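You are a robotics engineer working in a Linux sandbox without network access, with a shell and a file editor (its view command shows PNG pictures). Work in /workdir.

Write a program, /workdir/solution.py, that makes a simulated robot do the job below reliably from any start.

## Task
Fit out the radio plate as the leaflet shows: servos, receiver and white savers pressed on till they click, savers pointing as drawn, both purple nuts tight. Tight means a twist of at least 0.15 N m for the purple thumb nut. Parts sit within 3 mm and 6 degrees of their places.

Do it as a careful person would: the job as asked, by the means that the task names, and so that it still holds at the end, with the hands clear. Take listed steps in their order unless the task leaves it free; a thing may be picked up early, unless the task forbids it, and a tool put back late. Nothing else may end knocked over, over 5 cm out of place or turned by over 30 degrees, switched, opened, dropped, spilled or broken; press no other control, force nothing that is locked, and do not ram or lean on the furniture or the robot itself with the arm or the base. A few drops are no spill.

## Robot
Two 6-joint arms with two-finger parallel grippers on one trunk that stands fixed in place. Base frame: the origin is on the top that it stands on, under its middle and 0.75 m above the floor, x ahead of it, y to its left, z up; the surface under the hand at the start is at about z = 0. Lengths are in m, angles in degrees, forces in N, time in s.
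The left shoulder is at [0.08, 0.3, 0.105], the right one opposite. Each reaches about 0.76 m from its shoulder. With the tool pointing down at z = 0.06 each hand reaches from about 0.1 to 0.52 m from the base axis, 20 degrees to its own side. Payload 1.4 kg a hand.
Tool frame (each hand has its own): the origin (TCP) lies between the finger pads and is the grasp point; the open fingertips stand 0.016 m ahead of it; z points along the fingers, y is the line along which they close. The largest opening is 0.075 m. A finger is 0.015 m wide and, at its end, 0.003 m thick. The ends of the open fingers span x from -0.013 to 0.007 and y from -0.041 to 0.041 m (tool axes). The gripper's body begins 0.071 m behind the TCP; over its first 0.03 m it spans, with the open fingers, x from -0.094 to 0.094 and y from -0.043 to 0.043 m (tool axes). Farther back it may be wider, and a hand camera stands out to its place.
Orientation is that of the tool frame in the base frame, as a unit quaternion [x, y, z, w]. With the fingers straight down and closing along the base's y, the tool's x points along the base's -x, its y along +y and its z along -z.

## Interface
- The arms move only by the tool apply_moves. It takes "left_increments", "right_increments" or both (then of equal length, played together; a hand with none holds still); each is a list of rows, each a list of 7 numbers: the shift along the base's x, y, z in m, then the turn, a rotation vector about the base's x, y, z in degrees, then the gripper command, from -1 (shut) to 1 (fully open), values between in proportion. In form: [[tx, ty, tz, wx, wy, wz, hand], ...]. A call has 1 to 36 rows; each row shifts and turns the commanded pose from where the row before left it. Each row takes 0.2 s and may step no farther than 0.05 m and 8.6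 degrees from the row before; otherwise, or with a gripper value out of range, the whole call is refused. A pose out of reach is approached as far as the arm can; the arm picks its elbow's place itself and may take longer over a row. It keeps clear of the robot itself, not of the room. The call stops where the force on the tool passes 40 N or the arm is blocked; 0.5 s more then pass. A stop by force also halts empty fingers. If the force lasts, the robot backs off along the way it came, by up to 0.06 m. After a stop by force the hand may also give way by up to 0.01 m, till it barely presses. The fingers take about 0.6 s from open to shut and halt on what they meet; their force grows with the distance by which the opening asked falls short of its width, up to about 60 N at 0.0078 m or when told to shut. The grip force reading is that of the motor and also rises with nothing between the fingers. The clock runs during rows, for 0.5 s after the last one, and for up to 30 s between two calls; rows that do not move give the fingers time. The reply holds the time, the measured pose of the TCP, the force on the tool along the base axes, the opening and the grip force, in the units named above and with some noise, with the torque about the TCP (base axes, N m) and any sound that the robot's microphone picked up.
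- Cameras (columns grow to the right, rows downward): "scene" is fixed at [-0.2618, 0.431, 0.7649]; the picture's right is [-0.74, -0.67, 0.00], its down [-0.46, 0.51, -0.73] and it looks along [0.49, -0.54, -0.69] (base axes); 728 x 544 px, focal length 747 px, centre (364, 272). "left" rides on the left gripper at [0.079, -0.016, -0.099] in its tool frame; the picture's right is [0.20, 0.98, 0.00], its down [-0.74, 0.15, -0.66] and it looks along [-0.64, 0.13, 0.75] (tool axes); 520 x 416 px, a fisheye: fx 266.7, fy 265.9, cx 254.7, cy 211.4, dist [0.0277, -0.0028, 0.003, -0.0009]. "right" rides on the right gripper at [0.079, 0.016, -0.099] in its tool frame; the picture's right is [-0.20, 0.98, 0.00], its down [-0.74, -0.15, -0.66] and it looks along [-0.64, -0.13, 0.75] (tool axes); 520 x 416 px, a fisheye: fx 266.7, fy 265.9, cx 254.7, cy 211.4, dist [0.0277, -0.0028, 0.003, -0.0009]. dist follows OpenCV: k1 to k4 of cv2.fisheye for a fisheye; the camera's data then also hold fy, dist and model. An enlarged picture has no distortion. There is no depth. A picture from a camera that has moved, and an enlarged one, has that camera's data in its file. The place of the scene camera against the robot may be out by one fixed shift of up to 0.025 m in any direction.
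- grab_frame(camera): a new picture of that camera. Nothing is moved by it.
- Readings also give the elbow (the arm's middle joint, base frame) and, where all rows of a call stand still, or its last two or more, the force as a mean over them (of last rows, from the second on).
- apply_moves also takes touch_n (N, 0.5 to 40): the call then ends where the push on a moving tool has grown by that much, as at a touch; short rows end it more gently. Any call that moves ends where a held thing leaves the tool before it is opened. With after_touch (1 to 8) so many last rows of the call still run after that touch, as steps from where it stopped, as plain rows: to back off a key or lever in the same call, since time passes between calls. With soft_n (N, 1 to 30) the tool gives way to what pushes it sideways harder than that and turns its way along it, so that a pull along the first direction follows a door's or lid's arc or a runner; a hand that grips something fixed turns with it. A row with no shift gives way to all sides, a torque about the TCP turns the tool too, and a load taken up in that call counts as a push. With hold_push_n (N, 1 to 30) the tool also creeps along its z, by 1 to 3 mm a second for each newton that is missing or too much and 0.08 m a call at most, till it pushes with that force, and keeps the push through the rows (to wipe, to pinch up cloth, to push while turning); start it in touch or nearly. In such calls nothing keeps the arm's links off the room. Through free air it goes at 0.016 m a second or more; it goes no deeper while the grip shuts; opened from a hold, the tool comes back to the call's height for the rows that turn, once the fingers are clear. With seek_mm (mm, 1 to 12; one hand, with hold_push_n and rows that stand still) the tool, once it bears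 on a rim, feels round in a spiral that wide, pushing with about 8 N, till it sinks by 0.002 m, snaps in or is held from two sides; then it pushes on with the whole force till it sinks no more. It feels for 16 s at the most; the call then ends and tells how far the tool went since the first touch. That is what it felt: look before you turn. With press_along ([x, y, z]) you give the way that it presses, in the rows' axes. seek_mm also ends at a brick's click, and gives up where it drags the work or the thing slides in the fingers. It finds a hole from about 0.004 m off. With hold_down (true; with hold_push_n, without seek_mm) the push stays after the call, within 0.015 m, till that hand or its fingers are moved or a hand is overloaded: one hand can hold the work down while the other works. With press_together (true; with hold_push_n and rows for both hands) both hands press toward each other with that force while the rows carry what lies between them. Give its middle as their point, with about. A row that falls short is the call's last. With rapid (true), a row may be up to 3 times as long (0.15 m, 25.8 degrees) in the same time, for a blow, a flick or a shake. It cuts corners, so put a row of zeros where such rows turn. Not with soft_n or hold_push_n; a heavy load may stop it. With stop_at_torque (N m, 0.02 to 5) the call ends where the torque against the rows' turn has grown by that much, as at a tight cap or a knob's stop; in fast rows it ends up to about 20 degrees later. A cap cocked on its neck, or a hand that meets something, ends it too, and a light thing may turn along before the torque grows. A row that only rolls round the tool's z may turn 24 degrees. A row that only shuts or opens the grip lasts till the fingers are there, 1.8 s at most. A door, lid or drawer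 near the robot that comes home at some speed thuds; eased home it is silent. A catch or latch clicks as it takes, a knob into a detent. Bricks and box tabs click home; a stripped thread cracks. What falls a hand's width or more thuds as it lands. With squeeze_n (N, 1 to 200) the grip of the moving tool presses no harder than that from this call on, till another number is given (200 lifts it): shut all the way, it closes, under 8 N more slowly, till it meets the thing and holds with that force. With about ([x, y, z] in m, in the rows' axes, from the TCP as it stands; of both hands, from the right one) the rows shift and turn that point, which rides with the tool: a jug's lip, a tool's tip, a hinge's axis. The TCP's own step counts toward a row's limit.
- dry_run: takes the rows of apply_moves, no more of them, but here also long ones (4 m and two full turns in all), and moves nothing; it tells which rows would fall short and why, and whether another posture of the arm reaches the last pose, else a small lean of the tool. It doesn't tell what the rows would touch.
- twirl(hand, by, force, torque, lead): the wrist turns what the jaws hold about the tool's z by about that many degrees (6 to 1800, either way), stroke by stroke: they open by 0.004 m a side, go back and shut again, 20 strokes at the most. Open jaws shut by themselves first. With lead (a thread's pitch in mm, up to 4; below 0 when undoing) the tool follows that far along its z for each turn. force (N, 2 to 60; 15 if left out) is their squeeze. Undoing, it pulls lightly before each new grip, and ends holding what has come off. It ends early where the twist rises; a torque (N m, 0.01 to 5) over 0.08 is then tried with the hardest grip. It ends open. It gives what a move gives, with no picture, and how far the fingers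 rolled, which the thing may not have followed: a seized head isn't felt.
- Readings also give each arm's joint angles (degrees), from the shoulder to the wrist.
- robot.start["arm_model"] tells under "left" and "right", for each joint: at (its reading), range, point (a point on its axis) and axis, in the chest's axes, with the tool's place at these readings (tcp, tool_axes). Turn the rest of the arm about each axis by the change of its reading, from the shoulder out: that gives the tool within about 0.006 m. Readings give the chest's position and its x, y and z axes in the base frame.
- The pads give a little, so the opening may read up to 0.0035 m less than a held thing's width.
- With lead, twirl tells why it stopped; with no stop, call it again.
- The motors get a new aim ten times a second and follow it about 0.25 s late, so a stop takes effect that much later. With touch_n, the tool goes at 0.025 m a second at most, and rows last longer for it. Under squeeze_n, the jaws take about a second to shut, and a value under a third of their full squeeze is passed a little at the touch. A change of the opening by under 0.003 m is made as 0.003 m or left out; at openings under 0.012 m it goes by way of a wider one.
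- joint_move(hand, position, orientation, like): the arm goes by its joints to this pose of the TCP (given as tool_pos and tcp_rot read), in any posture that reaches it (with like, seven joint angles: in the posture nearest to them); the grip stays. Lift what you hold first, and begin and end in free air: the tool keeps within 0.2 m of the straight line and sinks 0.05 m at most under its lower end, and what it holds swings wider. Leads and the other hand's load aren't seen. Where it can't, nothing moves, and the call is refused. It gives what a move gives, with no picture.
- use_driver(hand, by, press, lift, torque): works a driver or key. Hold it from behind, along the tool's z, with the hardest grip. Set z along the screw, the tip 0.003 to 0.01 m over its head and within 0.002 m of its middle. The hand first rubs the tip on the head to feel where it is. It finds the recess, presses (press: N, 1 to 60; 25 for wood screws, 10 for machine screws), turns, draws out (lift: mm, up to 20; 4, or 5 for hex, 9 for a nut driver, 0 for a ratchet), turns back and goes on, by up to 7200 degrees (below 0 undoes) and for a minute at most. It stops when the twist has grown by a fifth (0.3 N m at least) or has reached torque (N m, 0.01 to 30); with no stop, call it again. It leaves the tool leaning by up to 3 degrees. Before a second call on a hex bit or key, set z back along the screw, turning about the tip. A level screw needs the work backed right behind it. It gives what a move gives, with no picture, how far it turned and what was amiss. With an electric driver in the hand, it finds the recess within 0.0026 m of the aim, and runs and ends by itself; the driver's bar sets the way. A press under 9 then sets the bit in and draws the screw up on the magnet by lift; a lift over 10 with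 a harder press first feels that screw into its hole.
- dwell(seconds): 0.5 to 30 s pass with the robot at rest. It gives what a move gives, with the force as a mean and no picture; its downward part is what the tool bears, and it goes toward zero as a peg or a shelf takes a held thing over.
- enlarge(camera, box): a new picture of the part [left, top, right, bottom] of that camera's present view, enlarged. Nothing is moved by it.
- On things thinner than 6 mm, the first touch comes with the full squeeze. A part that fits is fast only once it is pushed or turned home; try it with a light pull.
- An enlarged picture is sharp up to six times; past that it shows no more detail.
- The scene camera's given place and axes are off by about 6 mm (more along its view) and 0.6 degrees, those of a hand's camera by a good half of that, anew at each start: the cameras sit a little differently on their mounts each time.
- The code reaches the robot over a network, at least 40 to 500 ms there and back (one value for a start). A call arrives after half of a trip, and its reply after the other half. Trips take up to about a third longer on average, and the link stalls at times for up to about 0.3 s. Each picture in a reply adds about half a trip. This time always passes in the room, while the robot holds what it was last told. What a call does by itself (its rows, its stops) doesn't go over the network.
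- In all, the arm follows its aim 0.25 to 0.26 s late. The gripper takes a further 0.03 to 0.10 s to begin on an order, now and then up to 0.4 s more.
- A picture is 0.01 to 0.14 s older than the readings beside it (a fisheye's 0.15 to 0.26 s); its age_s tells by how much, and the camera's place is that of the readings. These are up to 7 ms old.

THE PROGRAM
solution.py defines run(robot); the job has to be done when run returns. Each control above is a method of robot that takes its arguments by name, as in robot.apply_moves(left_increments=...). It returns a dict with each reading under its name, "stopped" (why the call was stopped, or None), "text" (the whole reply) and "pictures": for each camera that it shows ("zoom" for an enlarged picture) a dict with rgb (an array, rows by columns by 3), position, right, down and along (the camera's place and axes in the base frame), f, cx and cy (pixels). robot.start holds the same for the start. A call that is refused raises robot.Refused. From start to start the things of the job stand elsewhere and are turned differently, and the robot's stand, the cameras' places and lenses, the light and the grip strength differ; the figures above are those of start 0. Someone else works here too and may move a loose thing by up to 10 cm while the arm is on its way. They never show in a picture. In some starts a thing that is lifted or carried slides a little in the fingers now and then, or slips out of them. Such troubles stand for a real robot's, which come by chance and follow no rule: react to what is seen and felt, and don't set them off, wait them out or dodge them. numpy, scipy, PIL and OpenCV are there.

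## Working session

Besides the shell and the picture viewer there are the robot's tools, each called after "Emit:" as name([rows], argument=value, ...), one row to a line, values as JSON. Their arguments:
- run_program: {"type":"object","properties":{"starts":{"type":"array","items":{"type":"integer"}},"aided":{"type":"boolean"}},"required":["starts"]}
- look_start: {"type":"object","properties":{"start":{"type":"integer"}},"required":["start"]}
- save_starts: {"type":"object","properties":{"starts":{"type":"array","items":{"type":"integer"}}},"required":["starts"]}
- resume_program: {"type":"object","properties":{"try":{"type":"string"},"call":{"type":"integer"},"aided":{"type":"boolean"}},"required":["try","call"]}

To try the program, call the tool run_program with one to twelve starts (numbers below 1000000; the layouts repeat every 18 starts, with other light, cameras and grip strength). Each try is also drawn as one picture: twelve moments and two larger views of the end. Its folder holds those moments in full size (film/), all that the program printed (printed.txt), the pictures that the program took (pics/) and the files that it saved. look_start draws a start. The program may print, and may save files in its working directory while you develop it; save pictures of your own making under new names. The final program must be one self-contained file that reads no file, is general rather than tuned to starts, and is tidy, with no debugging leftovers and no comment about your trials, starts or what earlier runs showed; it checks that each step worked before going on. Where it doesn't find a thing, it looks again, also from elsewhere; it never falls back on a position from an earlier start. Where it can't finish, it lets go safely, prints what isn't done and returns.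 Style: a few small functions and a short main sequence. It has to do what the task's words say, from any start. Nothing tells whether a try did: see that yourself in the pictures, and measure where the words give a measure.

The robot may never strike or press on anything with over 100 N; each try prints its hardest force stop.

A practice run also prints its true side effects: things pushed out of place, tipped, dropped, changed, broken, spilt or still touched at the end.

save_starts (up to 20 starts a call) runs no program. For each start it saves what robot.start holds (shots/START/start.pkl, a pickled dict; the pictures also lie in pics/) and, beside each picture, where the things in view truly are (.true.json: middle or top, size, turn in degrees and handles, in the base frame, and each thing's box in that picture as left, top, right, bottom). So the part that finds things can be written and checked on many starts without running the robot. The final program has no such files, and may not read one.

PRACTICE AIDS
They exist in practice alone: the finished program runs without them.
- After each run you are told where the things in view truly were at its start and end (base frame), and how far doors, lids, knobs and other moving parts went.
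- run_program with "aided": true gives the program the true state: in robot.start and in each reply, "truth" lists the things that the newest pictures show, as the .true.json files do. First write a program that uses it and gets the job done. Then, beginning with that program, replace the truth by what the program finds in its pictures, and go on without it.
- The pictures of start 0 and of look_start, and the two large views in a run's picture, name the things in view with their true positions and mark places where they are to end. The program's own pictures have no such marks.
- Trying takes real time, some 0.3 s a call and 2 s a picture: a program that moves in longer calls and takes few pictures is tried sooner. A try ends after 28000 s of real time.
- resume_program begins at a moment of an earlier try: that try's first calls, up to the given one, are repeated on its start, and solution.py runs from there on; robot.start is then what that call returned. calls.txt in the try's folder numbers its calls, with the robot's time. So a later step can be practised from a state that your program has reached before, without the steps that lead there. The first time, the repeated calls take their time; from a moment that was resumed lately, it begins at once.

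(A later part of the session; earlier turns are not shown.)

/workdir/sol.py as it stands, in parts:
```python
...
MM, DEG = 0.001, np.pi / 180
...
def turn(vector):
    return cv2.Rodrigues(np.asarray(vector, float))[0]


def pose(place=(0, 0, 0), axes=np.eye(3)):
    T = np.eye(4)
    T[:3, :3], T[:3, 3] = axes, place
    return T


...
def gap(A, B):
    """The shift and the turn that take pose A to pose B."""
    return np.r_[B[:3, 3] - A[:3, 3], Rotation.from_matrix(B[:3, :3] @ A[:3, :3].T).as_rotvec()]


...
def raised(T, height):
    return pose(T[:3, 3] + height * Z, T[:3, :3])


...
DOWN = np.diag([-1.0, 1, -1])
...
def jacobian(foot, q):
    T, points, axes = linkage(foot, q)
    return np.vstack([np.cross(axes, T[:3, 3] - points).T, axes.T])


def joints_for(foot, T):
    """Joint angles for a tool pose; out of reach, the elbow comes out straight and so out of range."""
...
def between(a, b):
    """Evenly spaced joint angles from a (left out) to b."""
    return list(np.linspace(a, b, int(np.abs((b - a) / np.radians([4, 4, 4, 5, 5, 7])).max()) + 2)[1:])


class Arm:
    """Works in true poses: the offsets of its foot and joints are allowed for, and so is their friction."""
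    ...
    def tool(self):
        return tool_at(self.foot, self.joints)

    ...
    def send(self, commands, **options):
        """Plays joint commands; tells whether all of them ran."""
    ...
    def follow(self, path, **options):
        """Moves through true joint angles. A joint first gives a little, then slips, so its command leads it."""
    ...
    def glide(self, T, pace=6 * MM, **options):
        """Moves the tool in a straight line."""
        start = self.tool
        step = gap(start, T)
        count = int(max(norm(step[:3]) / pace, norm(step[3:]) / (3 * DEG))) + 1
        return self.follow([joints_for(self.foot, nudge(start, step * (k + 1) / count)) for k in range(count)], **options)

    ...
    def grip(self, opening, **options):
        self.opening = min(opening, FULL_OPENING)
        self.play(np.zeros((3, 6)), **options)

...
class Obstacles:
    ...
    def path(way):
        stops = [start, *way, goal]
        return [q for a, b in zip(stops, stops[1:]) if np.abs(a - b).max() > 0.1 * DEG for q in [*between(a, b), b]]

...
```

View /workdir/tmp/m.png

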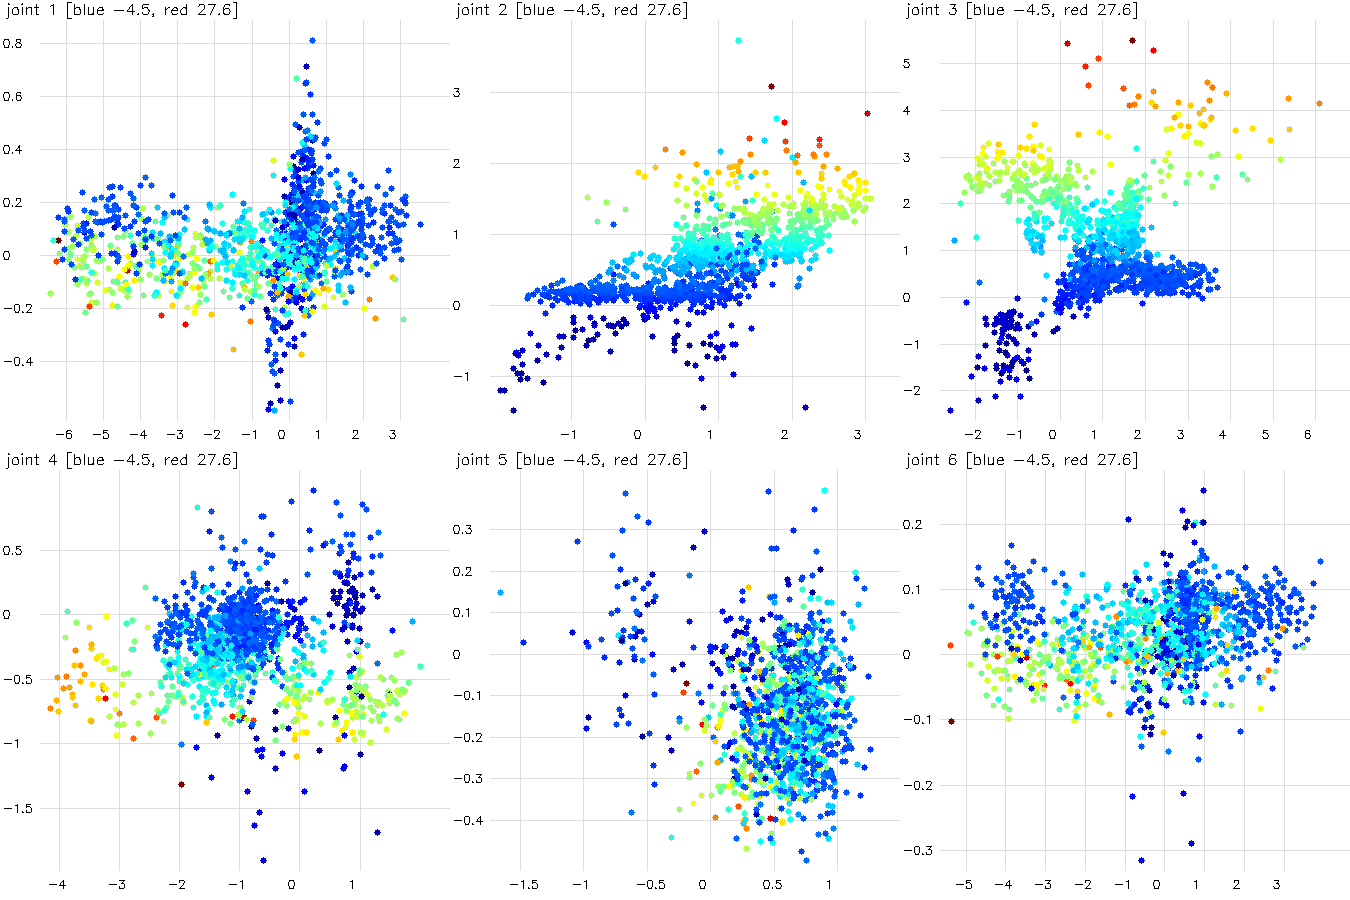

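```bash
cd /workdir; cat > solution.py <<'EOF'
import sys; sys.path.insert(0,'/workdir')
from sol import *
import pickle
np.set_printoptions(precision=1,suppress=True,linewidth=220,floatmode='fixed')
def run(robot):
    arm=Arm(robot,'right'); arm.grip(0); out=[]
    for (x,y),roll,K in (((.25,-.31),0,[80,80,80,10,10,10]),((.25,-.31),70,[80,80,80,10,10,10]),((.42,-.03),0,[80,80,80,40,10,10]),((.42,-.03),-80,[80,80,80,40,20,10])):
        a=np.arctan2(y+.3,x-.06); R=turn((a-roll*DEG)*Z)@DOWN
        arm.follow(between(arm.joints,joints_for(arm.foot,pose((x,y,.12),R))))
        arm.glide(pose((x,y,.045),R))
        for k in range(20):
            z=arm.tool[2,3]; arm.glide(pose((x,y,z-.004),R),2*MM)
            if arm.reply['right_contact_force'][2]>6: break
        T0,q0=arm.tool,arm.joints; J=jacobian(arm.foot,q0); base=joints_for(arm.foot,arm.aim)
        print('at',T0[:3,3]/MM,q0/DEG,arm.reply['right_contact_force'])
        for F in (0,8,16,22):
            cmd=base-J[2]*F/np.array(K); arm.send([cmd]*5); r=arm.reply
            out.append((cmd-arm.joints,-J.T@np.r_[r['right_contact_force'],r['right_moment']]))
            print(F,'gap',gap(T0,arm.tool)/np.r_[[MM]*3,[DEG]*3],'F',r['right_contact_force'],r['right_moment'],'lead',out[-1][0]/DEG,'tau',np.round(out[-1][1],2).tolist(),r['stopped'])
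            if r['stopped']: break
        arm.send([base]*3); arm.glide(raised(arm.tool,.1))
    pickle.dump(out,open('stiff.pkl','wb'))
EOF
```

```text
(no output)
```

Emit:
run_program(starts=[0], aided=true)

```text
start 0: the program ran to its end; ended at 149 s after 67 calls; force stops 0; side effects: none; picture: runs/036_start0/film.png
truly, at the start (base frame, m): radio plate middle [0.155, -0.12, 0.045], turned -65.0 degrees; orange battery pack middle [0.278, -0.219, 0.015], turned -4.0 degrees; yellow battery bar middle [0.352, -0.147, 0.004], turned -64.0 degrees; blue servo middle [0.379, 0.07, 0.01], turned -31.0 degrees; white servo saver middle [0.065, 0.061, 0.006], turned -52.0 degrees; red servo middle [0.166, 0.069, 0.01], turned 44.0 degrees; white servo saver middle [0.328, -0.083, 0.006], turned 131.0 degrees; green receiver middle [0.277, -0.029, 0.009], turned -9.0 degrees; purple thumb nut middle [0.332, -0.217, 0.008], turned -94.0 degrees; purple thumb nut middle [0.368, -0.332, 0.008], turned 101.0 degrees; intake trumpet middle [0.355, 0.271, 0.021], turned -90.0 degrees; intake trumpet middle [0.359, 0.323, 0.021], turned -90.0 degrees; brass thumb nut middle [0.42, 0.295, 0.008], turned -90.0 degrees; intake trumpet middle [0.359, 0.219, 0.021], turned -90.0 degrees; brass thumb nut middle [0.42, 0.36, 0.008], turned -90.0 degrees; intake trumpet middle [0.355, 0.375, 0.021], turned -90.0 degrees
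truly, at the end (base frame, m): radio plate middle [0.155, -0.12, 0.045], turned -65.0 degrees; orange battery pack middle [0.278, -0.219, 0.015], turned -4.0 degrees; yellow battery bar middle [0.352, -0.147, 0.004], turned -64.0 degrees; blue servo middle [0.379, 0.07, 0.01], turned -31.0 degrees; white servo saver middle [0.065, 0.061, 0.006], turned -52.0 degrees; red servo middle [0.166, 0.069, 0.01], turned 44.0 degrees; white servo saver middle [0.328, -0.083, 0.006], turned 131.0 degrees; green receiver middle [0.277, -0.029, 0.009], turned -9.0 degrees; purple thumb nut middle [0.332, -0.217, 0.008], turned -94.0 degrees; purple thumb nut middle [0.368, -0.332, 0.008], turned 101.0 degrees; intake trumpet middle [0.355, 0.271, 0.021], turned -90.0 degrees; intake trumpet middle [0.359, 0.323, 0.021], turned -90.0 degrees; brass thumb nut middle [0.42, 0.295, 0.008], turned -90.0 degrees; intake trumpet middle [0.359, 0.219, 0.021], turned -90.0 degrees; brass thumb nut middle [0.42, 0.36, 0.008], turned -90.0 degrees; intake trumpet middle [0.355, 0.375, 0.021], turned -90.0 degrees
ap [ 0.4  0.6 -0.8 -0.0 -0.0 -0.0] F [0.2, -0.8, 24.0] [0.04, 0.06, 0.06] lead [-0.3  2.9  3.5 -5.6 -0.3  0.4] tau [0.09, 4.02, 4.35, -1.09, -0.09, 0.09] None
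22 gap [-1.8  0.2 -2.7  0.0  0.7 -0.1] F [1.0, -1.8, 27.5] [0.08, 0.04, -0.01] lead [-0.2  3.2  4.1 -7.2 -0.3  0.5] tau [0.34, 4.7, 5.29, -1.03, -0.21, 0.06] None
at [ 249.8 -309.3   12.7] [-14.3  -7.8 138.3  49.6  90.0  58.7] [-1.3, -1.2, 9.4]
0 gap [0.0 0.0 0.0 0.0 0.0 0.0] F [-0.7, -1.0, 9.9] [-0.14, -0.05, 0.0] lead [ 0.0  1.4  1.3 -1.7  0.1  0.4] tau [0.2, 1.69, 1.93, -0.25, 0.06, 0.04] None
8 gap [-0.4 -0.5 -0.4 -0.1  0.2  0.0] F [-1.3, -1.5, 16.6] [-0.16, -0.07, 0.01] lead [ 0.1  2.1  2.5 -2.9  1.7  0.4] tau [0.29, 2.78, 3.14, -0.49, 0.19, 0.08] None
16 gap [-1.5 -0.4 -1.3 -0.2  0.5  0.0] F [-1.9, -1.7, 23.9] [-0.17, -0.09, -0.05] lead [ 0.0  3.0  3.5 -4.0  3.3  0.4] tau [0.39, 3.97, 4.45, -0.77, 0.41, 0.05] None
22 gap [-4.0 -0.1 -3.5 -0.0  1.1  0.0] F [-0.3, -0.4, 27.9] [-0.16, -0.17, -0.06] lead [ 0.1  3.3  4.0 -4.7  4.6  0.5] tau [0.14, 4.82, 5.77, -0.49, 0.86, -0.04] None
at [419.6 -30.4  17.8] [36.9 56.8 45.0 78.1 90.0  0.0] [4.8, 2.7, 7.1]
0 gap [0.0 0.0 0.0 0.0 0.0 0.0] F [4.1, 3.2, 5.9] [-0.05, 0.01, 0.02] lead [-0.3  1.6  0.7 -1.0 -0.6  0.1] tau [-0.07, 2.95, 2.4, 0.96, -0.02, 0.02] None
8 gap [-0.2 -0.4 -0.5  0.0  0.3 -0.1] F [2.6, 2.7, 13.0] [-0.05, 0.02, 0.04] lead [-0.2  3.9  2.0 -1.7 -0.4  0.1] tau [-0.31, 5.86, 3.52, 0.28, 0.07, 0.01] None
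16 gap [-0.9 -0.7 -1.5  0.0  0.4 -0.1] F [4.2, 1.8, 20.4] [-0.01, 0.07, 0.02] lead [-0.2  6.5  2.7 -1.9 -0.3  0.1] tau [0.47, 9.09, 5.22, 0.12, -0.15, 0.07] None
22 gap [-1.2 -1.0 -2.1  0.4  1.0 -0.4] F [-0.2, -1.9, 24.4] [0.06, 0.02, 0.03] lead [ 0.1  8.1  3.9 -2.6  0.3  0.1] tau [0.6, 10.38, 4.81, -1.35, -0.17, 0.09] None
at [419.8 -30.2  18.7] [ 42.3  45.7  65.0  69.3  90.1 -74.3] [-0.3, 0.9, 8.6]
0 gap [ 0.1  0.0 -0.0  0.0 -0.0 -0.0] F [0.0, 1.6, 8.5] [-0.02, 0.08, 0.05] lead [-0.1  2.2  1.5 -2.0  0.6  0.2] tau [-0.63, 3.66, 2.25, 0.09, -0.13, 0.08] None
8 gap [-0.8 -0.0 -0.6 -0.0  0.2 -0.0] F [0.1, 1.8, 15.4] [-0.01, 0.09, 0.07] lead [-0.2  4.6  2.8 -2.1 -0.3  0.1] tau [-0.69, 6.62, 3.95, 0.05, -0.39, 0.11] None
16 gap [-2.1 -0.5 -2.0 -0.2  0.3  0.2] F [-0.9, 1.4, 23.0] [-0.03, 0.07, 0.01] lead [-0.3  7.2  3.7 -2.1 -1.3  0.2] tau [-0.76, 9.79, 5.49, -0.28, -0.68, 0.0] None
22 gap [-3.8 -1.9 -6.3 -1.3  0.5  0.4] F [-1.3, 0.8, 26.2] [0.04, 0.04, -0.01] lead [-0.5  8.5  4.5 -2.3 -2.6  0.2] tau [-0.63, 11.17, 6.14, -0.41, -0.82, -0.04] None
```

```bash
cd /workdir; ls; wc -l src/*; cat build.py dev.py
```

```text
__pycache__
build.py
core.py
dev.py
exp.py
fitdims.py
harness.py
mont.py
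pics
py
refine.py
runs
shapes.py
shots
sol.py
solution.py
src
start0
tmp
vis.py
  128 src/a_geometry.py
  140 src/b_shapes.py
  223 src/c_vision.py
  183 src/d_arm.py
   99 src/e_room.py
  153 src/f_parts.py
  259 src/g_bench.py
  110 src/i_carry.py
   85 src/j_nuts.py
   62 src/k_main.py
 1442 total
import glob
open('/workdir/sol.py','w').write(''.join(open(f).read() for f in sorted(glob.glob('/workdir/src/*.py'))).rstrip()+'\n')
"""Development hooks: logging and overlays."""
import sys,time,os,pickle,traceback; sys.path.insert(0,'/workdir')
import sol
from sol import *
from harness import Log
from PIL import Image
np.set_printoptions(precision=1,suppress=True,linewidth=250)
U=np.r_[[MM]*3,[DEG]*3]
class S: n=0; robot=None; bench=None; step=0; truth={}
def say(*a):
    with open('log.txt','a') as f: print('[%d]'%S.robot.n,*a,file=f)
sol.say=say; sol.U=U
def overlay(tag,view,items,screens=()):
    img=view.rgb.copy()
    for shape,T in items:
        for u in visible_edges(shape,T,view,screens)[1]: cv2.circle(img,tuple(np.round(u*16).astype(int)),10,(0,255,0),-1,cv2.LINE_AA,4)
    cv2.putText(img,'%d %s'%(S.robot.n,tag),(3,16),0,.55,(255,0,255),2)
    os.makedirs('ov',exist_ok=True); Image.fromarray(img).save('ov/%04d_%s.jpg'%(S.robot.n,tag.split()[0]),quality=85)
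best={}
_M=Match.__init__
def M(self,sightings,start,prior,expected=None,screens=(),**k):
    _M(self,sightings,start,prior,expected,screens,**k)
    if 'm' not in best or self.score>best['m'].score: best.update(m=self,s=sightings,screens=screens,n=S.robot.n)
Match.__init__=M
def watch(cls,name,show):
    f=getattr(cls,name)
    def g(*a,**k):
        best.clear(); out=None; t=time.time(); ok=False
        try:
            out=f(*a,**k); ok=True; return out
        finally:
            if 'm' in best:
                m=best['m']; shape,view=best['s'][0]; overlay('%s %.2f'%(name,m.score),view,[(shape,m.pose)],best['screens'])
                if name.startswith('see'):
                    pic={k:v for k,v in S.pic.items() if k!='rgb'}
                    with open('fits.pkl','ab') as f_: pickle.dump(dict(n=S.robot.n,what=name,shape=getattr(shape,'tag','plate'),pic=pic,cam=view.pose,pose=m.pose,score=m.score,plate=a[0].plate,tool=a[1].tool,width=a[1].width),f_)
                say(name,'score %.2f/%d'%(m.score,m.support),show(out,*a) if ok else 'FAILED','%.1fs'%(time.time()-t))
    setattr(cls,name,g)
watch(Arm,'find_mount',lambda o,arm:gap(arm.given_mount,arm.mount)/U)
watch(Bench,'find_plate',lambda o,b:b.state[18:]/[MM,MM,DEG])
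watch(Bench,'identify',lambda o,b,c,part,s:part.name)
watch(Bench,'see_plate',lambda o,b,arm,*a:(gap(b.plate,o)/U,b.state[18:]/[MM,MM,DEG],arm.offsets/DEG,(arm.foot-arm.given_foot)/MM))
watch(Bench,'see_loose',lambda o,b,arm,part,*a:part.middle/MM)
watch(Bench,'see_held',lambda o,b,arm,part,held:gap(held,o)/U)
_call=Arm.call
PLAIN=('stops so far','left_','right_','chest','t:','right joints','left joints')
def call(self,control,**k):
    r=_call(self,control,**k); extra=[l for l in r['text'].split('\n') if not l.startswith(PLAIN)]
    if extra: say('  >>',control,' | '.join(extra))
    return r
Arm.call=call
def wrap(robot):
    S.robot=Log(robot); return S.robot
def tell(robot,*keys):
    r=robot.grab_frame(camera='scene')
    say('truth',[(t['name'][:9],t['centre'],t['yaw'],t['tilt']) for t in r.get('truth',[]) if t['name'].startswith(keys)])
_View=View.__init__
def V(self,picture,cam):
    _View(self,picture,cam); S.pic=picture
View.__init__=V
_Part=Part.__init__
def P_(self,name,shape,*a,**k):
    _Part(self,name,shape,*a,**k); shape.tag=name.split()[1]
Part.__init__=P_
_off=Carry.offset
def off(self,place):
    o=_off(self,place); say('OFF',self.part.name[:8],o/U,'F',self.arm.reply[self.arm.side+'_contact_force']); return o
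Carry.offset=off
_press=Arm.press
def press(self,f): say('press',f); _press(self,f)
Arm.press=press
def mapimg(b,name):
    o=b.obstacles(); img=np.zeros((*GRID_SIZE,3),np.uint8); img[b.bare]=(200,170,110); img[~b.bare]=np.clip(o.unseen[~b.bare,None]*[900,0,0]+60,0,255); img[o.known>0]=(0,0,255)
    Image.fromarray(img[::-1,::-1][60:430,130:800]).save(name)
def checkpoint(tag,b):
    hold=[b.scene,*b.arms]; r=b.scene.robot
    for a in hold: a.robot=None
    pickle.dump(b,open('ck_%s.pkl'%tag,'wb')); say('CHECKPOINT',tag)
    for a in hold: a.robot=r
def restore(robot,run,tag):
    """The bench as saved, with freshly built parts."""
    b=pickle.load(open('/workdir/runs/%s/ck_%s.pkl'%(run,tag),'rb'))
    for a in [b.scene,*b.arms]: a.robot=robot
    return b
_attempt=sol.attempt
def attempt(bench,step,*a):
    if S.step==0 and getattr(S,'resume',None):
        old=restore(S.robot,S.resume[0],S.resume[1])
        for p,q in zip(bench.parts,old.parts): p.pose,p.place,p.turned=q.pose,q.place,getattr(q,'turned',0)
        old.parts=bench.parts; bench.__dict__.update(old.__dict__)
    S.step+=1; S.bench=bench
    if getattr(S,'resume',None) and S.step<=S.resume[1]: return
    if S.step>S.last: raise Stop()
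    if S.step in S.skip: return
    say('STEP',S.step,'t',max(x.reply['t'] for x in bench.arms)); _attempt(bench,step,*a); checkpoint(S.step,bench)
    if S.step==1:
        mapimg(bench,'map.png'); T=S.robot.start.get('truth',[])
        for p in bench.parts:
            if p.pose is None: say('FOUND',p.name,None); continue
            c=[t for t in T if t['name'].startswith(p.colour)]
            if c:
                t=min(c,key=lambda t:norm(p.middle-t['centre'])); say('FOUND',p.name,(p.middle-t['centre'])/MM,'yaw %d'%((np.arctan2(*p.pose[1::-1,1])/DEG-90-t['yaw']+180)%360-180))
sol.attempt=attempt
class Stop(Exception): pass
def go(robot,last=99,resume=None,skip=()):
    S.last,S.resume,S.skip=last,resume,skip
    try: sol.run(wrap(robot))
    except Stop: pass
    except Exception: say(traceback.format_exc()); print(traceback.format_exc()[-600:])
```

```bash
cd /workdir; cat src/a_geometry.py src/b_shapes.py
```

```text
"""Fits out the radio plate: servos, receiver, battery, bar, thumb nuts and servo savers.

Models of the parts are matched to the edges in enlarged pictures. The plate serves to calibrate
the arms, and every part is measured in the fingers, against the plate, before it is put in.
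"""
from contextlib import suppress
from copy import copy
from functools import cached_property, lru_cache
from itertools import product

import cv2
import numpy as np
from scipy.linalg import block_diag
from scipy.ndimage import distance_transform_edt, median_filter
from scipy.spatial import ConvexHull
from scipy.spatial.transform import Rotation

MM, DEG = 0.001, np.pi / 180
X, Y, Z = np.eye(3)


class Setback(Exception):
    """A step did not work out; the part in question is looked for and tried again."""


# ---------------------------------------------------------------- poses

def turn(vector):
    return cv2.Rodrigues(np.asarray(vector, float))[0]


def pose(place=(0, 0, 0), axes=np.eye(3)):
    T = np.eye(4)
    T[:3, :3], T[:3, 3] = axes, place
    return T


def flat(x, y, yaw=0.0, z=0.0):
    return pose((x, y, z), turn(yaw * Z))


def inv(T):
    return pose(-T[:3, :3].T @ T[:3, 3], T[:3, :3].T)


def put(T, points):
    return np.asarray(points) @ T[:3, :3].T + T[:3, 3]


def gap(A, B):
    """The shift and the turn that take pose A to pose B."""
    return np.r_[B[:3, 3] - A[:3, 3], Rotation.from_matrix(B[:3, :3] @ A[:3, :3].T).as_rotvec()]


def nudge(T, step):
    return pose(T[:3, 3] + step[:3], turn(step[3:]) @ T[:3, :3])


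def raised(T, height):
    return pose(T[:3, 3] + height * Z, T[:3, :3])


def turned(T, vector, about):
    return pose(about, turn(vector)) @ pose(-np.asarray(about)) @ T


def norm(vectors):
    return np.linalg.norm(vectors, axis=-1)


def unit(vectors):
    return vectors / (norm(vectors)[..., None] + 1e-12)


def trust(shift_mm, turn_deg):
    """Information matrix of a pose that is known to within these standard deviations."""
    return np.diag(np.r_[np.ones(3) * shift_mm * MM, np.ones(3) * turn_deg * DEG] ** -2.0)


# ---------------------------------------------------------------- kinematics

FOOT = np.array([0.06, 0.3, 0.105])
JOINT_RANGE = np.radians([[-145, 145], [-88, 118], [22, 175], [-88, 88], [2, 178], [-118, 118]])
SHOULDER, UPPER_ARM, FOREARM, WRIST = 0.02, 0.264, np.array([0.245, 0, 0.06]), 0.074
WRIST_TO_TCP = np.array([-0.044, 0, -0.1663])
DOWN = np.diag([-1.0, 1, -1])


def linkage(foot, q):
    """Pose of the tool, and a point on each joint's axis with that axis."""
    base = turn(q[0] * Z)
    upper = base @ turn(q[1] * Y)
    fore = upper @ turn((q[2] - np.pi / 2) * Y)
    wrist = fore @ turn((q[3] - np.pi / 2) * Y)
    hand = wrist @ turn((np.pi / 2 - q[4]) * X) @ turn(-q[5] * Z)
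    points = np.cumsum([foot, SHOULDER * base[:, 0], UPPER_ARM * upper[:, 2], fore @ FOREARM,
                        -WRIST * wrist[:, 2], np.zeros(3)], axis=0)
    axes = np.array([Z, base[:, 1], base[:, 1], base[:, 1], -wrist[:, 0], -hand[:, 2]])
    return pose(points[5] + hand @ WRIST_TO_TCP, hand @ DOWN), points, axes


def tool_at(foot, q):
    return linkage(foot, q)[0]


def jacobian(foot, q):
    T, points, axes = linkage(foot, q)
    return np.vstack([np.cross(axes, T[:3, 3] - points).T, axes.T])


def joints_for(foot, T):
    """Joint angles for a tool pose; out of reach, the elbow comes out straight and so out of range."""
    hand = T[:3, :3] @ DOWN
    centre = T[:3, 3] - hand @ WRIST_TO_TCP - foot
    swing = np.arctan2(centre[1], centre[0])
    M = turn(-swing * Z) @ hand
    pitch = np.arctan2(M[0, 2], M[2, 2])
    out = np.hypot(centre[0], centre[1]) - SHOULDER + WRIST * np.sin(pitch)
    up = centre[2] + WRIST * np.cos(pitch)
    a, b, d = UPPER_ARM, np.hypot(FOREARM[0], FOREARM[2]), np.hypot(out, up)
    at_shoulder, at_elbow, sideways = np.arccos(np.clip(
        [(a * a + d * d - b * b) / (2 * a * d), (a * a + b * b - d * d) / (2 * a * b), -M[1, 2]], -1, 1))
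    shoulder = np.arctan2(out, up) - at_shoulder
    elbow = np.pi - at_elbow + np.arctan2(FOREARM[2], FOREARM[0])
    return np.array([swing, shoulder, elbow, pitch + np.pi - shoulder - elbow, sideways,
                     -np.arctan2(M[1, 0], M[1, 1])])


# ---------------------------------------------------------------- models (sizes in mm)

def rectangle(x, y, half_x, half_y):
    return np.array([x, y]) + np.array([[-1, -1], [1, -1], [1, 1], [-1, 1]]) * [half_x, half_y]


def circle(x, y, radius, count=48, start=0.0, end=None):
    a = np.linspace(start, 2 * np.pi if end is None else end, count, endpoint=end is not None)
    return np.c_[x + radius * np.cos(a), y + radius * np.sin(a)]


class Shape:
    """Convex solids, and points along their edges, each with its direction, its two faces and its rounding."""

    def __init__(self, spacing):
        self.spacing, self.axes = spacing, np.eye(3)
        self.corners, self.planes, self.edges = [], [], np.zeros((0, 15))

    def line(self, a, b, face, other_face, crease, weight, radius=0.0):
        length = norm(np.subtract(b, a))
        count = max(1, int(np.ceil(length / self.spacing - 0.3)))
        points = np.linspace(a, b, 2 * count + 1)[1::2] @ self.axes.T * MM
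        rest = np.r_[(np.array([np.subtract(b, a) / length, face, other_face]) @ self.axes.T).ravel(),
                     crease / (1 + 3 * abs(radius)), weight * min(1, length / count / self.spacing), radius * MM]
        self.edges = np.vstack([self.edges, np.c_[points, np.tile(rest, (count, 1))]])

    def rim(self, outline, z, weight, up=1, out=1, radius=0.0):
        for a, b in zip(outline, np.roll(outline, -1, 0)) if weight else ():
            along = unit(b - a)
            self.line([*a, z], [*b, z], up * Z, [out * along[1], -out * along[0], 0], True, weight, radius)
        return self

    def loft(self, low, high, weight, creases=True, radius=0.0):
        """The solid between two outlines in space, with the edges that join them."""
        faces = unit(np.cross(np.roll(high, -1, 0) - low, high - np.roll(low, -1, 0)))
        faces *= np.sign(faces[0] @ (low[0] - low.mean(0)))
        for a, b, face, other in zip(low, high, faces, np.roll(faces, 1, 0)):
            self.line(a, b, face, other, creases and face @ other < 0.5, weight, radius)
        every = max(1, len(low) // 16)
        self.corners.append(np.vstack([low[::every], high[::every]]) @ self.axes.T * MM)
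        self.planes.append(np.unique(ConvexHull(self.corners[-1]).equations.round(7), axis=0))
        return faces

    def prism(self, outline, bottom, top, weights=(1, 1, 1), radius=0.0):
        """The weights are those of the top, foot and side edges."""
        self.rim(outline, top, weights[0], radius=radius).rim(outline, bottom, weights[1], up=-1, radius=radius)
        self.loft(*(np.c_[outline, np.full(len(outline), z)] for z in (bottom, top)), weights[2], radius=radius)
        return self

    @property
    def hull(self):
        return np.vstack(self.corners)

    @property
    def middle(self):
        return (self.hull.min(0) + self.hull.max(0)) / 2


DECK, STUD_TOP = 42.0, 90.0


def plate_shape():
    shape = Shape(2.5).prism(rectangle(0, 0, 100, 48), 0, 10, (0.5, 0.2, 0.3), 0.5)
    shape.prism(rectangle(0, 0, 96, 43.9), DECK - 2, DECK, (1, 0, 0))
    for x in (-74, -30):
        shape.rim(rectangle(x, 0, 10.3, 20.35), DECK, 0.5, out=-1)
    for x, half_x, half_y, top in ((14, 16.5, 21.5, 49.5), (66, 18.2, 29.7, 52.5)):
        shape.prism(rectangle(x, 0, half_x, half_y), DECK, top, (1.5, 1.5, 1.5))
    for y in (-35, 35):
        shape.prism(circle(66, y, 2.55, 24), DECK, STUD_TOP, (0, 0, 1))
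    return shape


def servo_shape():
    shape = Shape(1.0).prism(rectangle(0, 0, 10, 20), 0.3, 38, radius=0.7)
    for y in (-23, 23):
        shape.prism(rectangle(0, y, 9.5, 4), 26, 28.5, radius=0.6)
    shape.prism(circle(0, -10, 6.6), 38, 40, (0.7, 0, 0.7))
    shape.prism(circle(0, -10, 2.8, 24), 40, 43.8, (2, 1, 2), 0.3)
    return shape.rim(rectangle(0, 10.1, 9.75, 6.15), 38, 1.5)


def receiver_shape():
    shape = Shape(1.0).prism(rectangle(0, 0, 13, 18), 0, 17, radius=1.4)
    return shape.rim(rectangle(0, 11.3, 10, 4.2), 17.2, 2)


def battery_shape():
    shape = Shape(1.2)
    shape.axes = turn(np.pi / 2 * X)
    corners = [circle(x, z, 7.5, 8, k * np.pi / 2, (k + 1) * np.pi / 2)
               for k, (x, z) in enumerate(np.roll(rectangle(0, 14.5, 7, 7), 2, 0))]
    return shape.prism(np.vstack(corners), -26, 26, radius=0.3)


def bar_shape():
    shape = Shape(1.2).prism(rectangle(0, 0, 9, 44), 0, 8, radius=1.0)
    for y in (-35, 35):
        shape.rim(circle(0, y, 2.85, 24), 8, 3, out=-1).rim(circle(0, y, 2.85, 24), 0, 3, up=-1, out=-1)
    return shape


def nut_shape():
    shape = Shape(0.8).prism(circle(0, 0, 12.45), 4.3, 15, radius=1.2).prism(circle(0, 0, 6.5), 0, 4.3, (0, 1, 1))
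    return shape.rim(circle(0, 0, 2.8, 24), 15, 3, out=-1).rim(circle(0, 0, 2.8, 24), 0, 3, up=-1, out=-1)


def saver_shape():
    shape = Shape(0.7).prism(circle(0, 0, 7.55), 0, 11.2, radius=0.2)
    shape.prism(np.vstack([circle(0, -21, 3, 9, np.pi, 2 * np.pi), [[4.5, -5], [-4.5, -5]]]), 0, 3.2, radius=0.3)
    for y in (-13, -17, -21):
        shape.rim(circle(0, y, 0.87, 8), 3.2, 2, out=-1)
    return shape.rim(circle(0, 0, 2.37, 24), 12, 2, out=-1)


FINGERTIP = 16 * MM
FINGER_SECTIONS = ((16, 5.2, -7, 0.1, 2.9), (-10.9, 5.3, -26.8, 0.1, 7.6), (-40, 5.6, -57.5, 3.1, 19.5),
                   (-71, 6, -90, 3.1, 28))  # z, front, back, inner and outer face


def finger_sections(opening, sign):
    return [np.array([[x, sign * (opening / MM / 2 + y), z]
                      for x, y in ((front, inner), (front, outer), (back, outer), (back, inner))])
            for z, front, back, inner, outer in FINGER_SECTIONS]


def fingers_shape(opening):
    shape = Shape(1.0)
    for sign in (1, -1):
        tip, middle, root, _ = finger_sections(opening, sign)
        faces = shape.loft(tip, middle, 1, creases=False)
        shape.loft(middle, root, 0.7, creases=False)
        for a, b, face in zip(tip, np.roll(tip, -1, 0), faces):
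            shape.line(a, b, face, Z, False, 3)
    return shape


PLATE = plate_shape()
```

```bash
cd /workdir; cat src/c_vision.py
```

```text
# ---------------------------------------------------------------- matching models to pictures

def given_pose(picture):
    u, _, v = np.linalg.svd(np.c_[picture["right"], picture["down"], picture["along"]])
    return pose(picture["position"], u @ v)


class View:
    """A picture with its lens and the camera's pose."""

    def __init__(self, picture, camera_pose):
        self.rgb, self.pose = picture["rgb"], camera_pose
        self.focal = np.array([picture["f"], picture.get("fy", picture["f"])])
        self.centre = np.array([picture["cx"], picture["cy"]])
        self.size = np.array(self.rgb.shape[1::-1])
        self.fisheye = np.r_[picture["dist"][::-1], 1] if picture.get("model") == "fisheye" else None
        self.edge_maps = {}

    @cached_property
    def tones(self):
        """Lightness, redness and blueness."""
        root = np.sqrt(cv2.GaussianBlur(self.rgb.astype(np.float32), (0, 0), 0.9) + 6)
        red, green, blue, light = *root.transpose(2, 0, 1), root.mean(2)
        return np.dstack([light, 18 * (red - green) / light, 18 * (blue - (red + green) / 2) / light])

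    @cached_property
    def colour(self):
        """Hue and strength of colour as a complex number, made up for what bright light washes out."""
        return (self.tones[..., 1] + 1j * self.tones[..., 2]) / (16.4 - self.tones[..., 0].clip(8)) ** 0.42

    @property
    def eye(self):
        return self.pose[:3, 3]

    def pixels(self, points):
        local = (np.asarray(points) - self.eye) @ self.pose[:3, :3]
        if self.fisheye is None:
            return local[..., :2] / np.maximum(local[..., 2:], 1e-6) * self.focal + self.centre
        angle = np.arctan2(norm(local[..., :2]), local[..., 2])[..., None]
        return unit(local[..., :2]) * angle * np.polyval(self.fisheye, angle ** 2) * self.focal + self.centre

    def ray(self, pixel):
        off = (np.asarray(pixel) - self.centre) / self.focal
        if self.fisheye is None:
            return self.pose[:3, :3] @ unit(np.r_[off, 1])
        angle = norm(off)
        for _ in range(5):
            angle = norm(off) / np.polyval(self.fisheye, angle ** 2)
        return self.pose[:3, :3] @ np.r_[unit(off) * np.sin(angle), np.cos(angle)]

    def on_level(self, pixel, z):
        ray = self.ray(pixel)
        return self.eye + ray / max(ray[2] / (z - self.eye[2]), 0.1)

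    def inside(self, pixels):
        return np.all((pixels > 3) & (pixels < self.size - 4), axis=-1)

    def overlooks(self, points):
        """Whether these points on the table are seen steeply enough."""
        return norm((points - self.eye)[..., :2]) < 2 * self.eye[2]

    def sample(self, image, points, outside):
        """The image's values where these points show."""
        pixels = self.pixels(points)
        column, row = np.moveaxis(pixels.round().clip(0, self.size - 1).astype(int), -1, 0)
        return np.where(self.inside(pixels), image[row, column], outside)

    def edge_map(self, scale):
        """For twelve directions, how clearly an edge runs across each, at a coarser scale."""
        if scale not in self.edge_maps:
            small = cv2.resize(cv2.GaussianBlur(self.tones, (0, 0), 0.5 * scale), None, fx=1 / scale, fy=1 / scale,
                               interpolation=cv2.INTER_AREA)
            gx, gy = cv2.Sobel(small, -1, 1, 0) / 8, cv2.Sobel(small, -1, 0, 1) / 8
            maps = np.array([norm(gx * np.cos(a) + gy * np.sin(a)) for a in np.arange(12) * np.pi / 12], np.float32)
            maps = np.maximum(maps - 0.7 * np.roll(maps, 6, 0), 0)
            self.edge_maps[scale] = maps / (maps + 0.6)
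        return self.edge_maps[scale]


def hidden(points, eye, shape):
    """Which points the shape's solids hide from the eye, all in the shape's frame."""
    result = np.zeros(len(points), bool)
    for planes in shape.planes:
        rate = (eye - points) @ planes[:, :3].T + 1e-12
        crossing = -(points @ planes[:, :3].T + planes[:, 3]) / rate
        result |= np.where(rate < 0, crossing, 0).max(1).clip(0) < np.where(rate > 0, crossing, 1).min(1).clip(None, 1)
    return result


def visible_edges(shape, T, view, screens=()):
    """Points on the edges that show: their places, pixels, directions in the picture, and weights."""
    eye, edges = put(inv(T), view.eye), shape.edges
    facing = [((eye - edges[:, :3]) * edges[:, k:k + 3]).sum(1) > 0 for k in (6, 9)]
    outline = facing[0] != facing[1]
    weights = edges[:, 13] * np.where(outline, 1, 0.5 * (facing[0] & facing[1]) * edges[:, 12])
    edges, outline, weights = edges[weights > 0], outline[weights > 0, None], weights[weights > 0]
    outward = (edges[:, 6:9] + edges[:, 9:12]) / (1 + (edges[:, 6:9] * edges[:, 9:12]).sum(1))[:, None]
    grazing = np.cross(edges[:, 3:6], eye - edges[:, :3])
    bulge = unit(np.where(outline, grazing * np.sign((grazing * outward).sum(1))[:, None], outward))
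    points = put(T, edges[:, :3] + edges[:, 14:] * (bulge - outward))
    pixels = view.pixels(points)
    keep = view.inside(pixels) & ~hidden(edges[:, :3] + outward * 0.25 * MM, eye, shape)
    for screen, screen_pose in screens:
        keep &= ~hidden(put(inv(screen_pose), points), put(inv(screen_pose), view.eye), screen)
    along = unit(view.pixels(points + 1e-4 * edges[:, 3:6] @ T[:3, :3].T) - pixels)
    return points[keep], pixels[keep], along[keep], weights[keep]


def nearest_edges(view, pixels, along, spread):
    """How far across each expected edge the picture's edge lies, and how clear that is."""
    reach = int(2.5 * spread) + 3
    steps = np.arange(-reach, reach + 1.0)
    line = pixels[:, None] + steps[:, None] * (along[:, None, ::-1] * [-1, 1])
    profile = sum(cv2.remap(view.tones, (line + k * along[:, None]).astype(np.float32), None, cv2.INTER_LINEAR,
                            borderMode=cv2.BORDER_REPLICATE) for k in (-1.5, 0, 1.5)) / 3
    slope = norm(profile[:, 2:] - profile[:, :-2]) / 2
    before, here, after = slope[:, :-2], slope[:, 1:-1], slope[:, 2:]
    clear = np.where((here >= before) & (here > after), here ** 2 / (here ** 2 + 0.13), 0)
    offsets = steps[2:-2] + np.clip(0.5 * (before - after) / np.minimum(before - 2 * here + after, -1e-6), -0.5, 0.5)
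    best = np.arange(len(pixels)), (clear * np.exp(-0.5 * (steps[2:-2] / spread) ** 2)).argmax(1)
    return offsets[best], clear[best]


class Match:
    """A model's pose, drawn to the edges of pictures from `start`; `prior` tells how well `expected` is known."""

    def __init__(self, sightings, start, prior, expected=None, screens=(), spreads=(7, 4.5, 3, 2, 1.4, 1.2, 1.2)):
        self.pose, self.score, self.support, self.info = start, 0.0, 0.0, prior
        for spread in spreads:
            rows = [self.compare(shape, view, screens, spread) for shape, view in sightings]
            slopes, offsets, clear, weights = (np.concatenate(column) for column in zip(*rows))
            if weights.sum() < 8:
                self.score = 0.0
                return
            pull, step = prior @ gap(self.pose, start if expected is None else expected), np.zeros(6)
            for _ in range(5):
                w = weights * clear / (1 + ((offsets - slopes @ step) / (0.6 * spread)) ** 2) ** 2 / (1.5 * spread) ** 2
                self.info = slopes.T @ (slopes * w[:, None]) + prior
                step = np.linalg.solve(self.info, slopes.T @ (w * offsets) + pull)
            self.pose, self.support = nudge(self.pose, step), weights.sum()
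            self.score = (weights * clear * np.exp(-0.5 * (offsets - slopes @ step) ** 2)).sum() / self.support

    def compare(self, shape, view, screens, spread):
        points, pixels, along, weights = visible_edges(shape, self.pose, view, screens)
        if not len(points):
            return np.zeros((0, 6)), weights, weights, weights
        across = along[:, ::-1] * [-1, 1]
        slopes = np.stack([((view.pixels(points + 1e-5 * axis) - pixels) * across).sum(1) / 1e-5 for axis in (X, Y, Z)], 1)
        offsets, clear = nearest_edges(view, pixels, along, spread)
        return np.c_[slopes, np.cross(points - self.pose[:3, 3], slopes)], offsets, clear, weights


def slide(shape, T, view, reach, scale, screens=()):
    """Slides the model's edges over the picture: the best overlap, and the pixel where its middle then lies."""
    _, pixels, along, weights = visible_edges(shape, T, view, screens)
    middle, maps, r = view.pixels(put(T, shape.middle)), view.edge_map(scale), int(reach / scale) + 1
    if weights.sum() < 8:
        return 0.0, middle
    directions = np.round(np.arctan2(along[:, 0], -along[:, 1]) / np.pi * 12).astype(int) % 12
    cells, index = np.unique(np.c_[directions, ((pixels + 0.5) / scale).astype(int)], axis=0, return_inverse=True)
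    total = np.zeros((2 * r + 1, 2 * r + 1), np.float32)
    for (direction, x, y), weight in zip(cells, np.bincount(index.ravel(), weights)):
        window = maps[direction, max(0, y - r):y + r + 1, max(0, x - r):x + r + 1]
        total[max(0, r - y):, max(0, r - x):][:window.shape[0], :window.shape[1]] += weight * window
    y, x = np.unravel_index(total.argmax(), total.shape)
    return total[y, x] / (weights.sum() + 10), middle + (np.array([x, y]) - r) * scale


def recognise(shape, guesses, view, reach, prior, screens=(), expected=None, finalists=4):
    """The best match among guessed poses, each of which may be off sideways by `reach` metres."""
    pixels_per_metre = view.focal[0] / norm(put(guesses[0], shape.middle) - view.eye)
    scale = int(np.clip(pixels_per_metre * np.ptp(shape.hull, axis=0).max() / 45, 1, 6))
    ranked = []
    for T in guesses:
        overlap, pixel = slide(shape, T, view, reach * pixels_per_metre, scale, screens)
        middle = put(T, shape.middle)
        ranked.append((overlap, pose(view.on_level(pixel, middle[2]) - middle) @ T))
    ranked.sort(key=lambda entry: -entry[0])
    return max((Match([(shape, view)], T, prior, expected, screens) for _, T in ranked[:finalists]),
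               key=lambda match: match.score)


# ---------------------------------------------------------------- telling things by their colour

HUES = {"wood": (-62, 20, 0), "blue": (119, 25, 0.6), "purple": (35, 30, 0.9), "red": (-31, 10, 2.2),
        "orange": (-55, 11, 3.7), "yellow": (-82, 13, 3.3), "green": (-150, 35, 0.5)}  # hue, leeway, least strength


def coloured(view, name):
    if name == "white":
        small = cv2.resize(view.tones, None, fx=0.25, fy=0.25, interpolation=cv2.INTER_AREA)
        around = cv2.resize(median_filter(small, (13, 13, 1)), tuple(view.size))
        return (view.tones[..., 2] > 0.55 * around[..., 2]) & (view.tones[..., 0] > around[..., 0])
    hue, leeway, least = HUES[name]
    return (np.abs(np.angle(view.colour * np.exp(-1j * hue * DEG))) < leeway * DEG) & (np.abs(view.colour) > least)


def wood_in(view, table_points):
    """The pixels that are coloured as the table is at these points."""
    light, colour = view.tones[..., 0], view.colour
    samples = view.sample(colour, table_points, 0)[view.sample(coloured(view, "wood"), table_points, False)]
    if len(samples) < 500:
        return np.zeros(light.shape, bool)
    ratio = colour / np.percentile(np.abs(samples), 60) / np.exp(1j * np.median(np.angle(samples)))
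    return (np.abs(np.angle(ratio)) < 14 * DEG) & (np.abs(ratio) > 0.7) & (np.abs(ratio) < 1.45 + (light - 13.5).clip(0) / 2)


def patches(view, wood, colour, shape):
    """Places on the table where a patch of the colour and about the shape's size lies amid wood, the likeliest first."""
    mask = cv2.morphologyEx(coloured(view, colour).astype(np.uint8), cv2.MORPH_CLOSE, np.ones((3, 3)))
    count, labels, stats, middles = cv2.connectedComponentsWithStats(mask)
    area, found = ConvexHull(shape.hull).area / 4, []
    for k in np.flatnonzero(stats[1:, 4] > 12) + 1:
        place = view.on_level(middles[k], 0.01)
        pixels_per_metre = view.focal[0] / norm(place - view.eye)
        size = stats[k, 4] / pixels_per_metre ** 2 / area
        if 0.15 < size < 2 and -0.05 < place[0] < 0.7 and abs(place[1]) < 0.8 and view.overlooks(place):
            distance = cv2.distanceTransform((labels != k).astype(np.uint8), cv2.DIST_L2, 3) / pixels_per_metre
            amid_wood = wood[(distance > 6 * MM) & (distance < 14 * MM)].mean()
            found += [(amid_wood * min(size, 1 / size), place)] * int(amid_wood > (0.55 if colour == "white" else 0.3))
    return [place for _, place in sorted(found, key=lambda entry: -entry[0])]
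```

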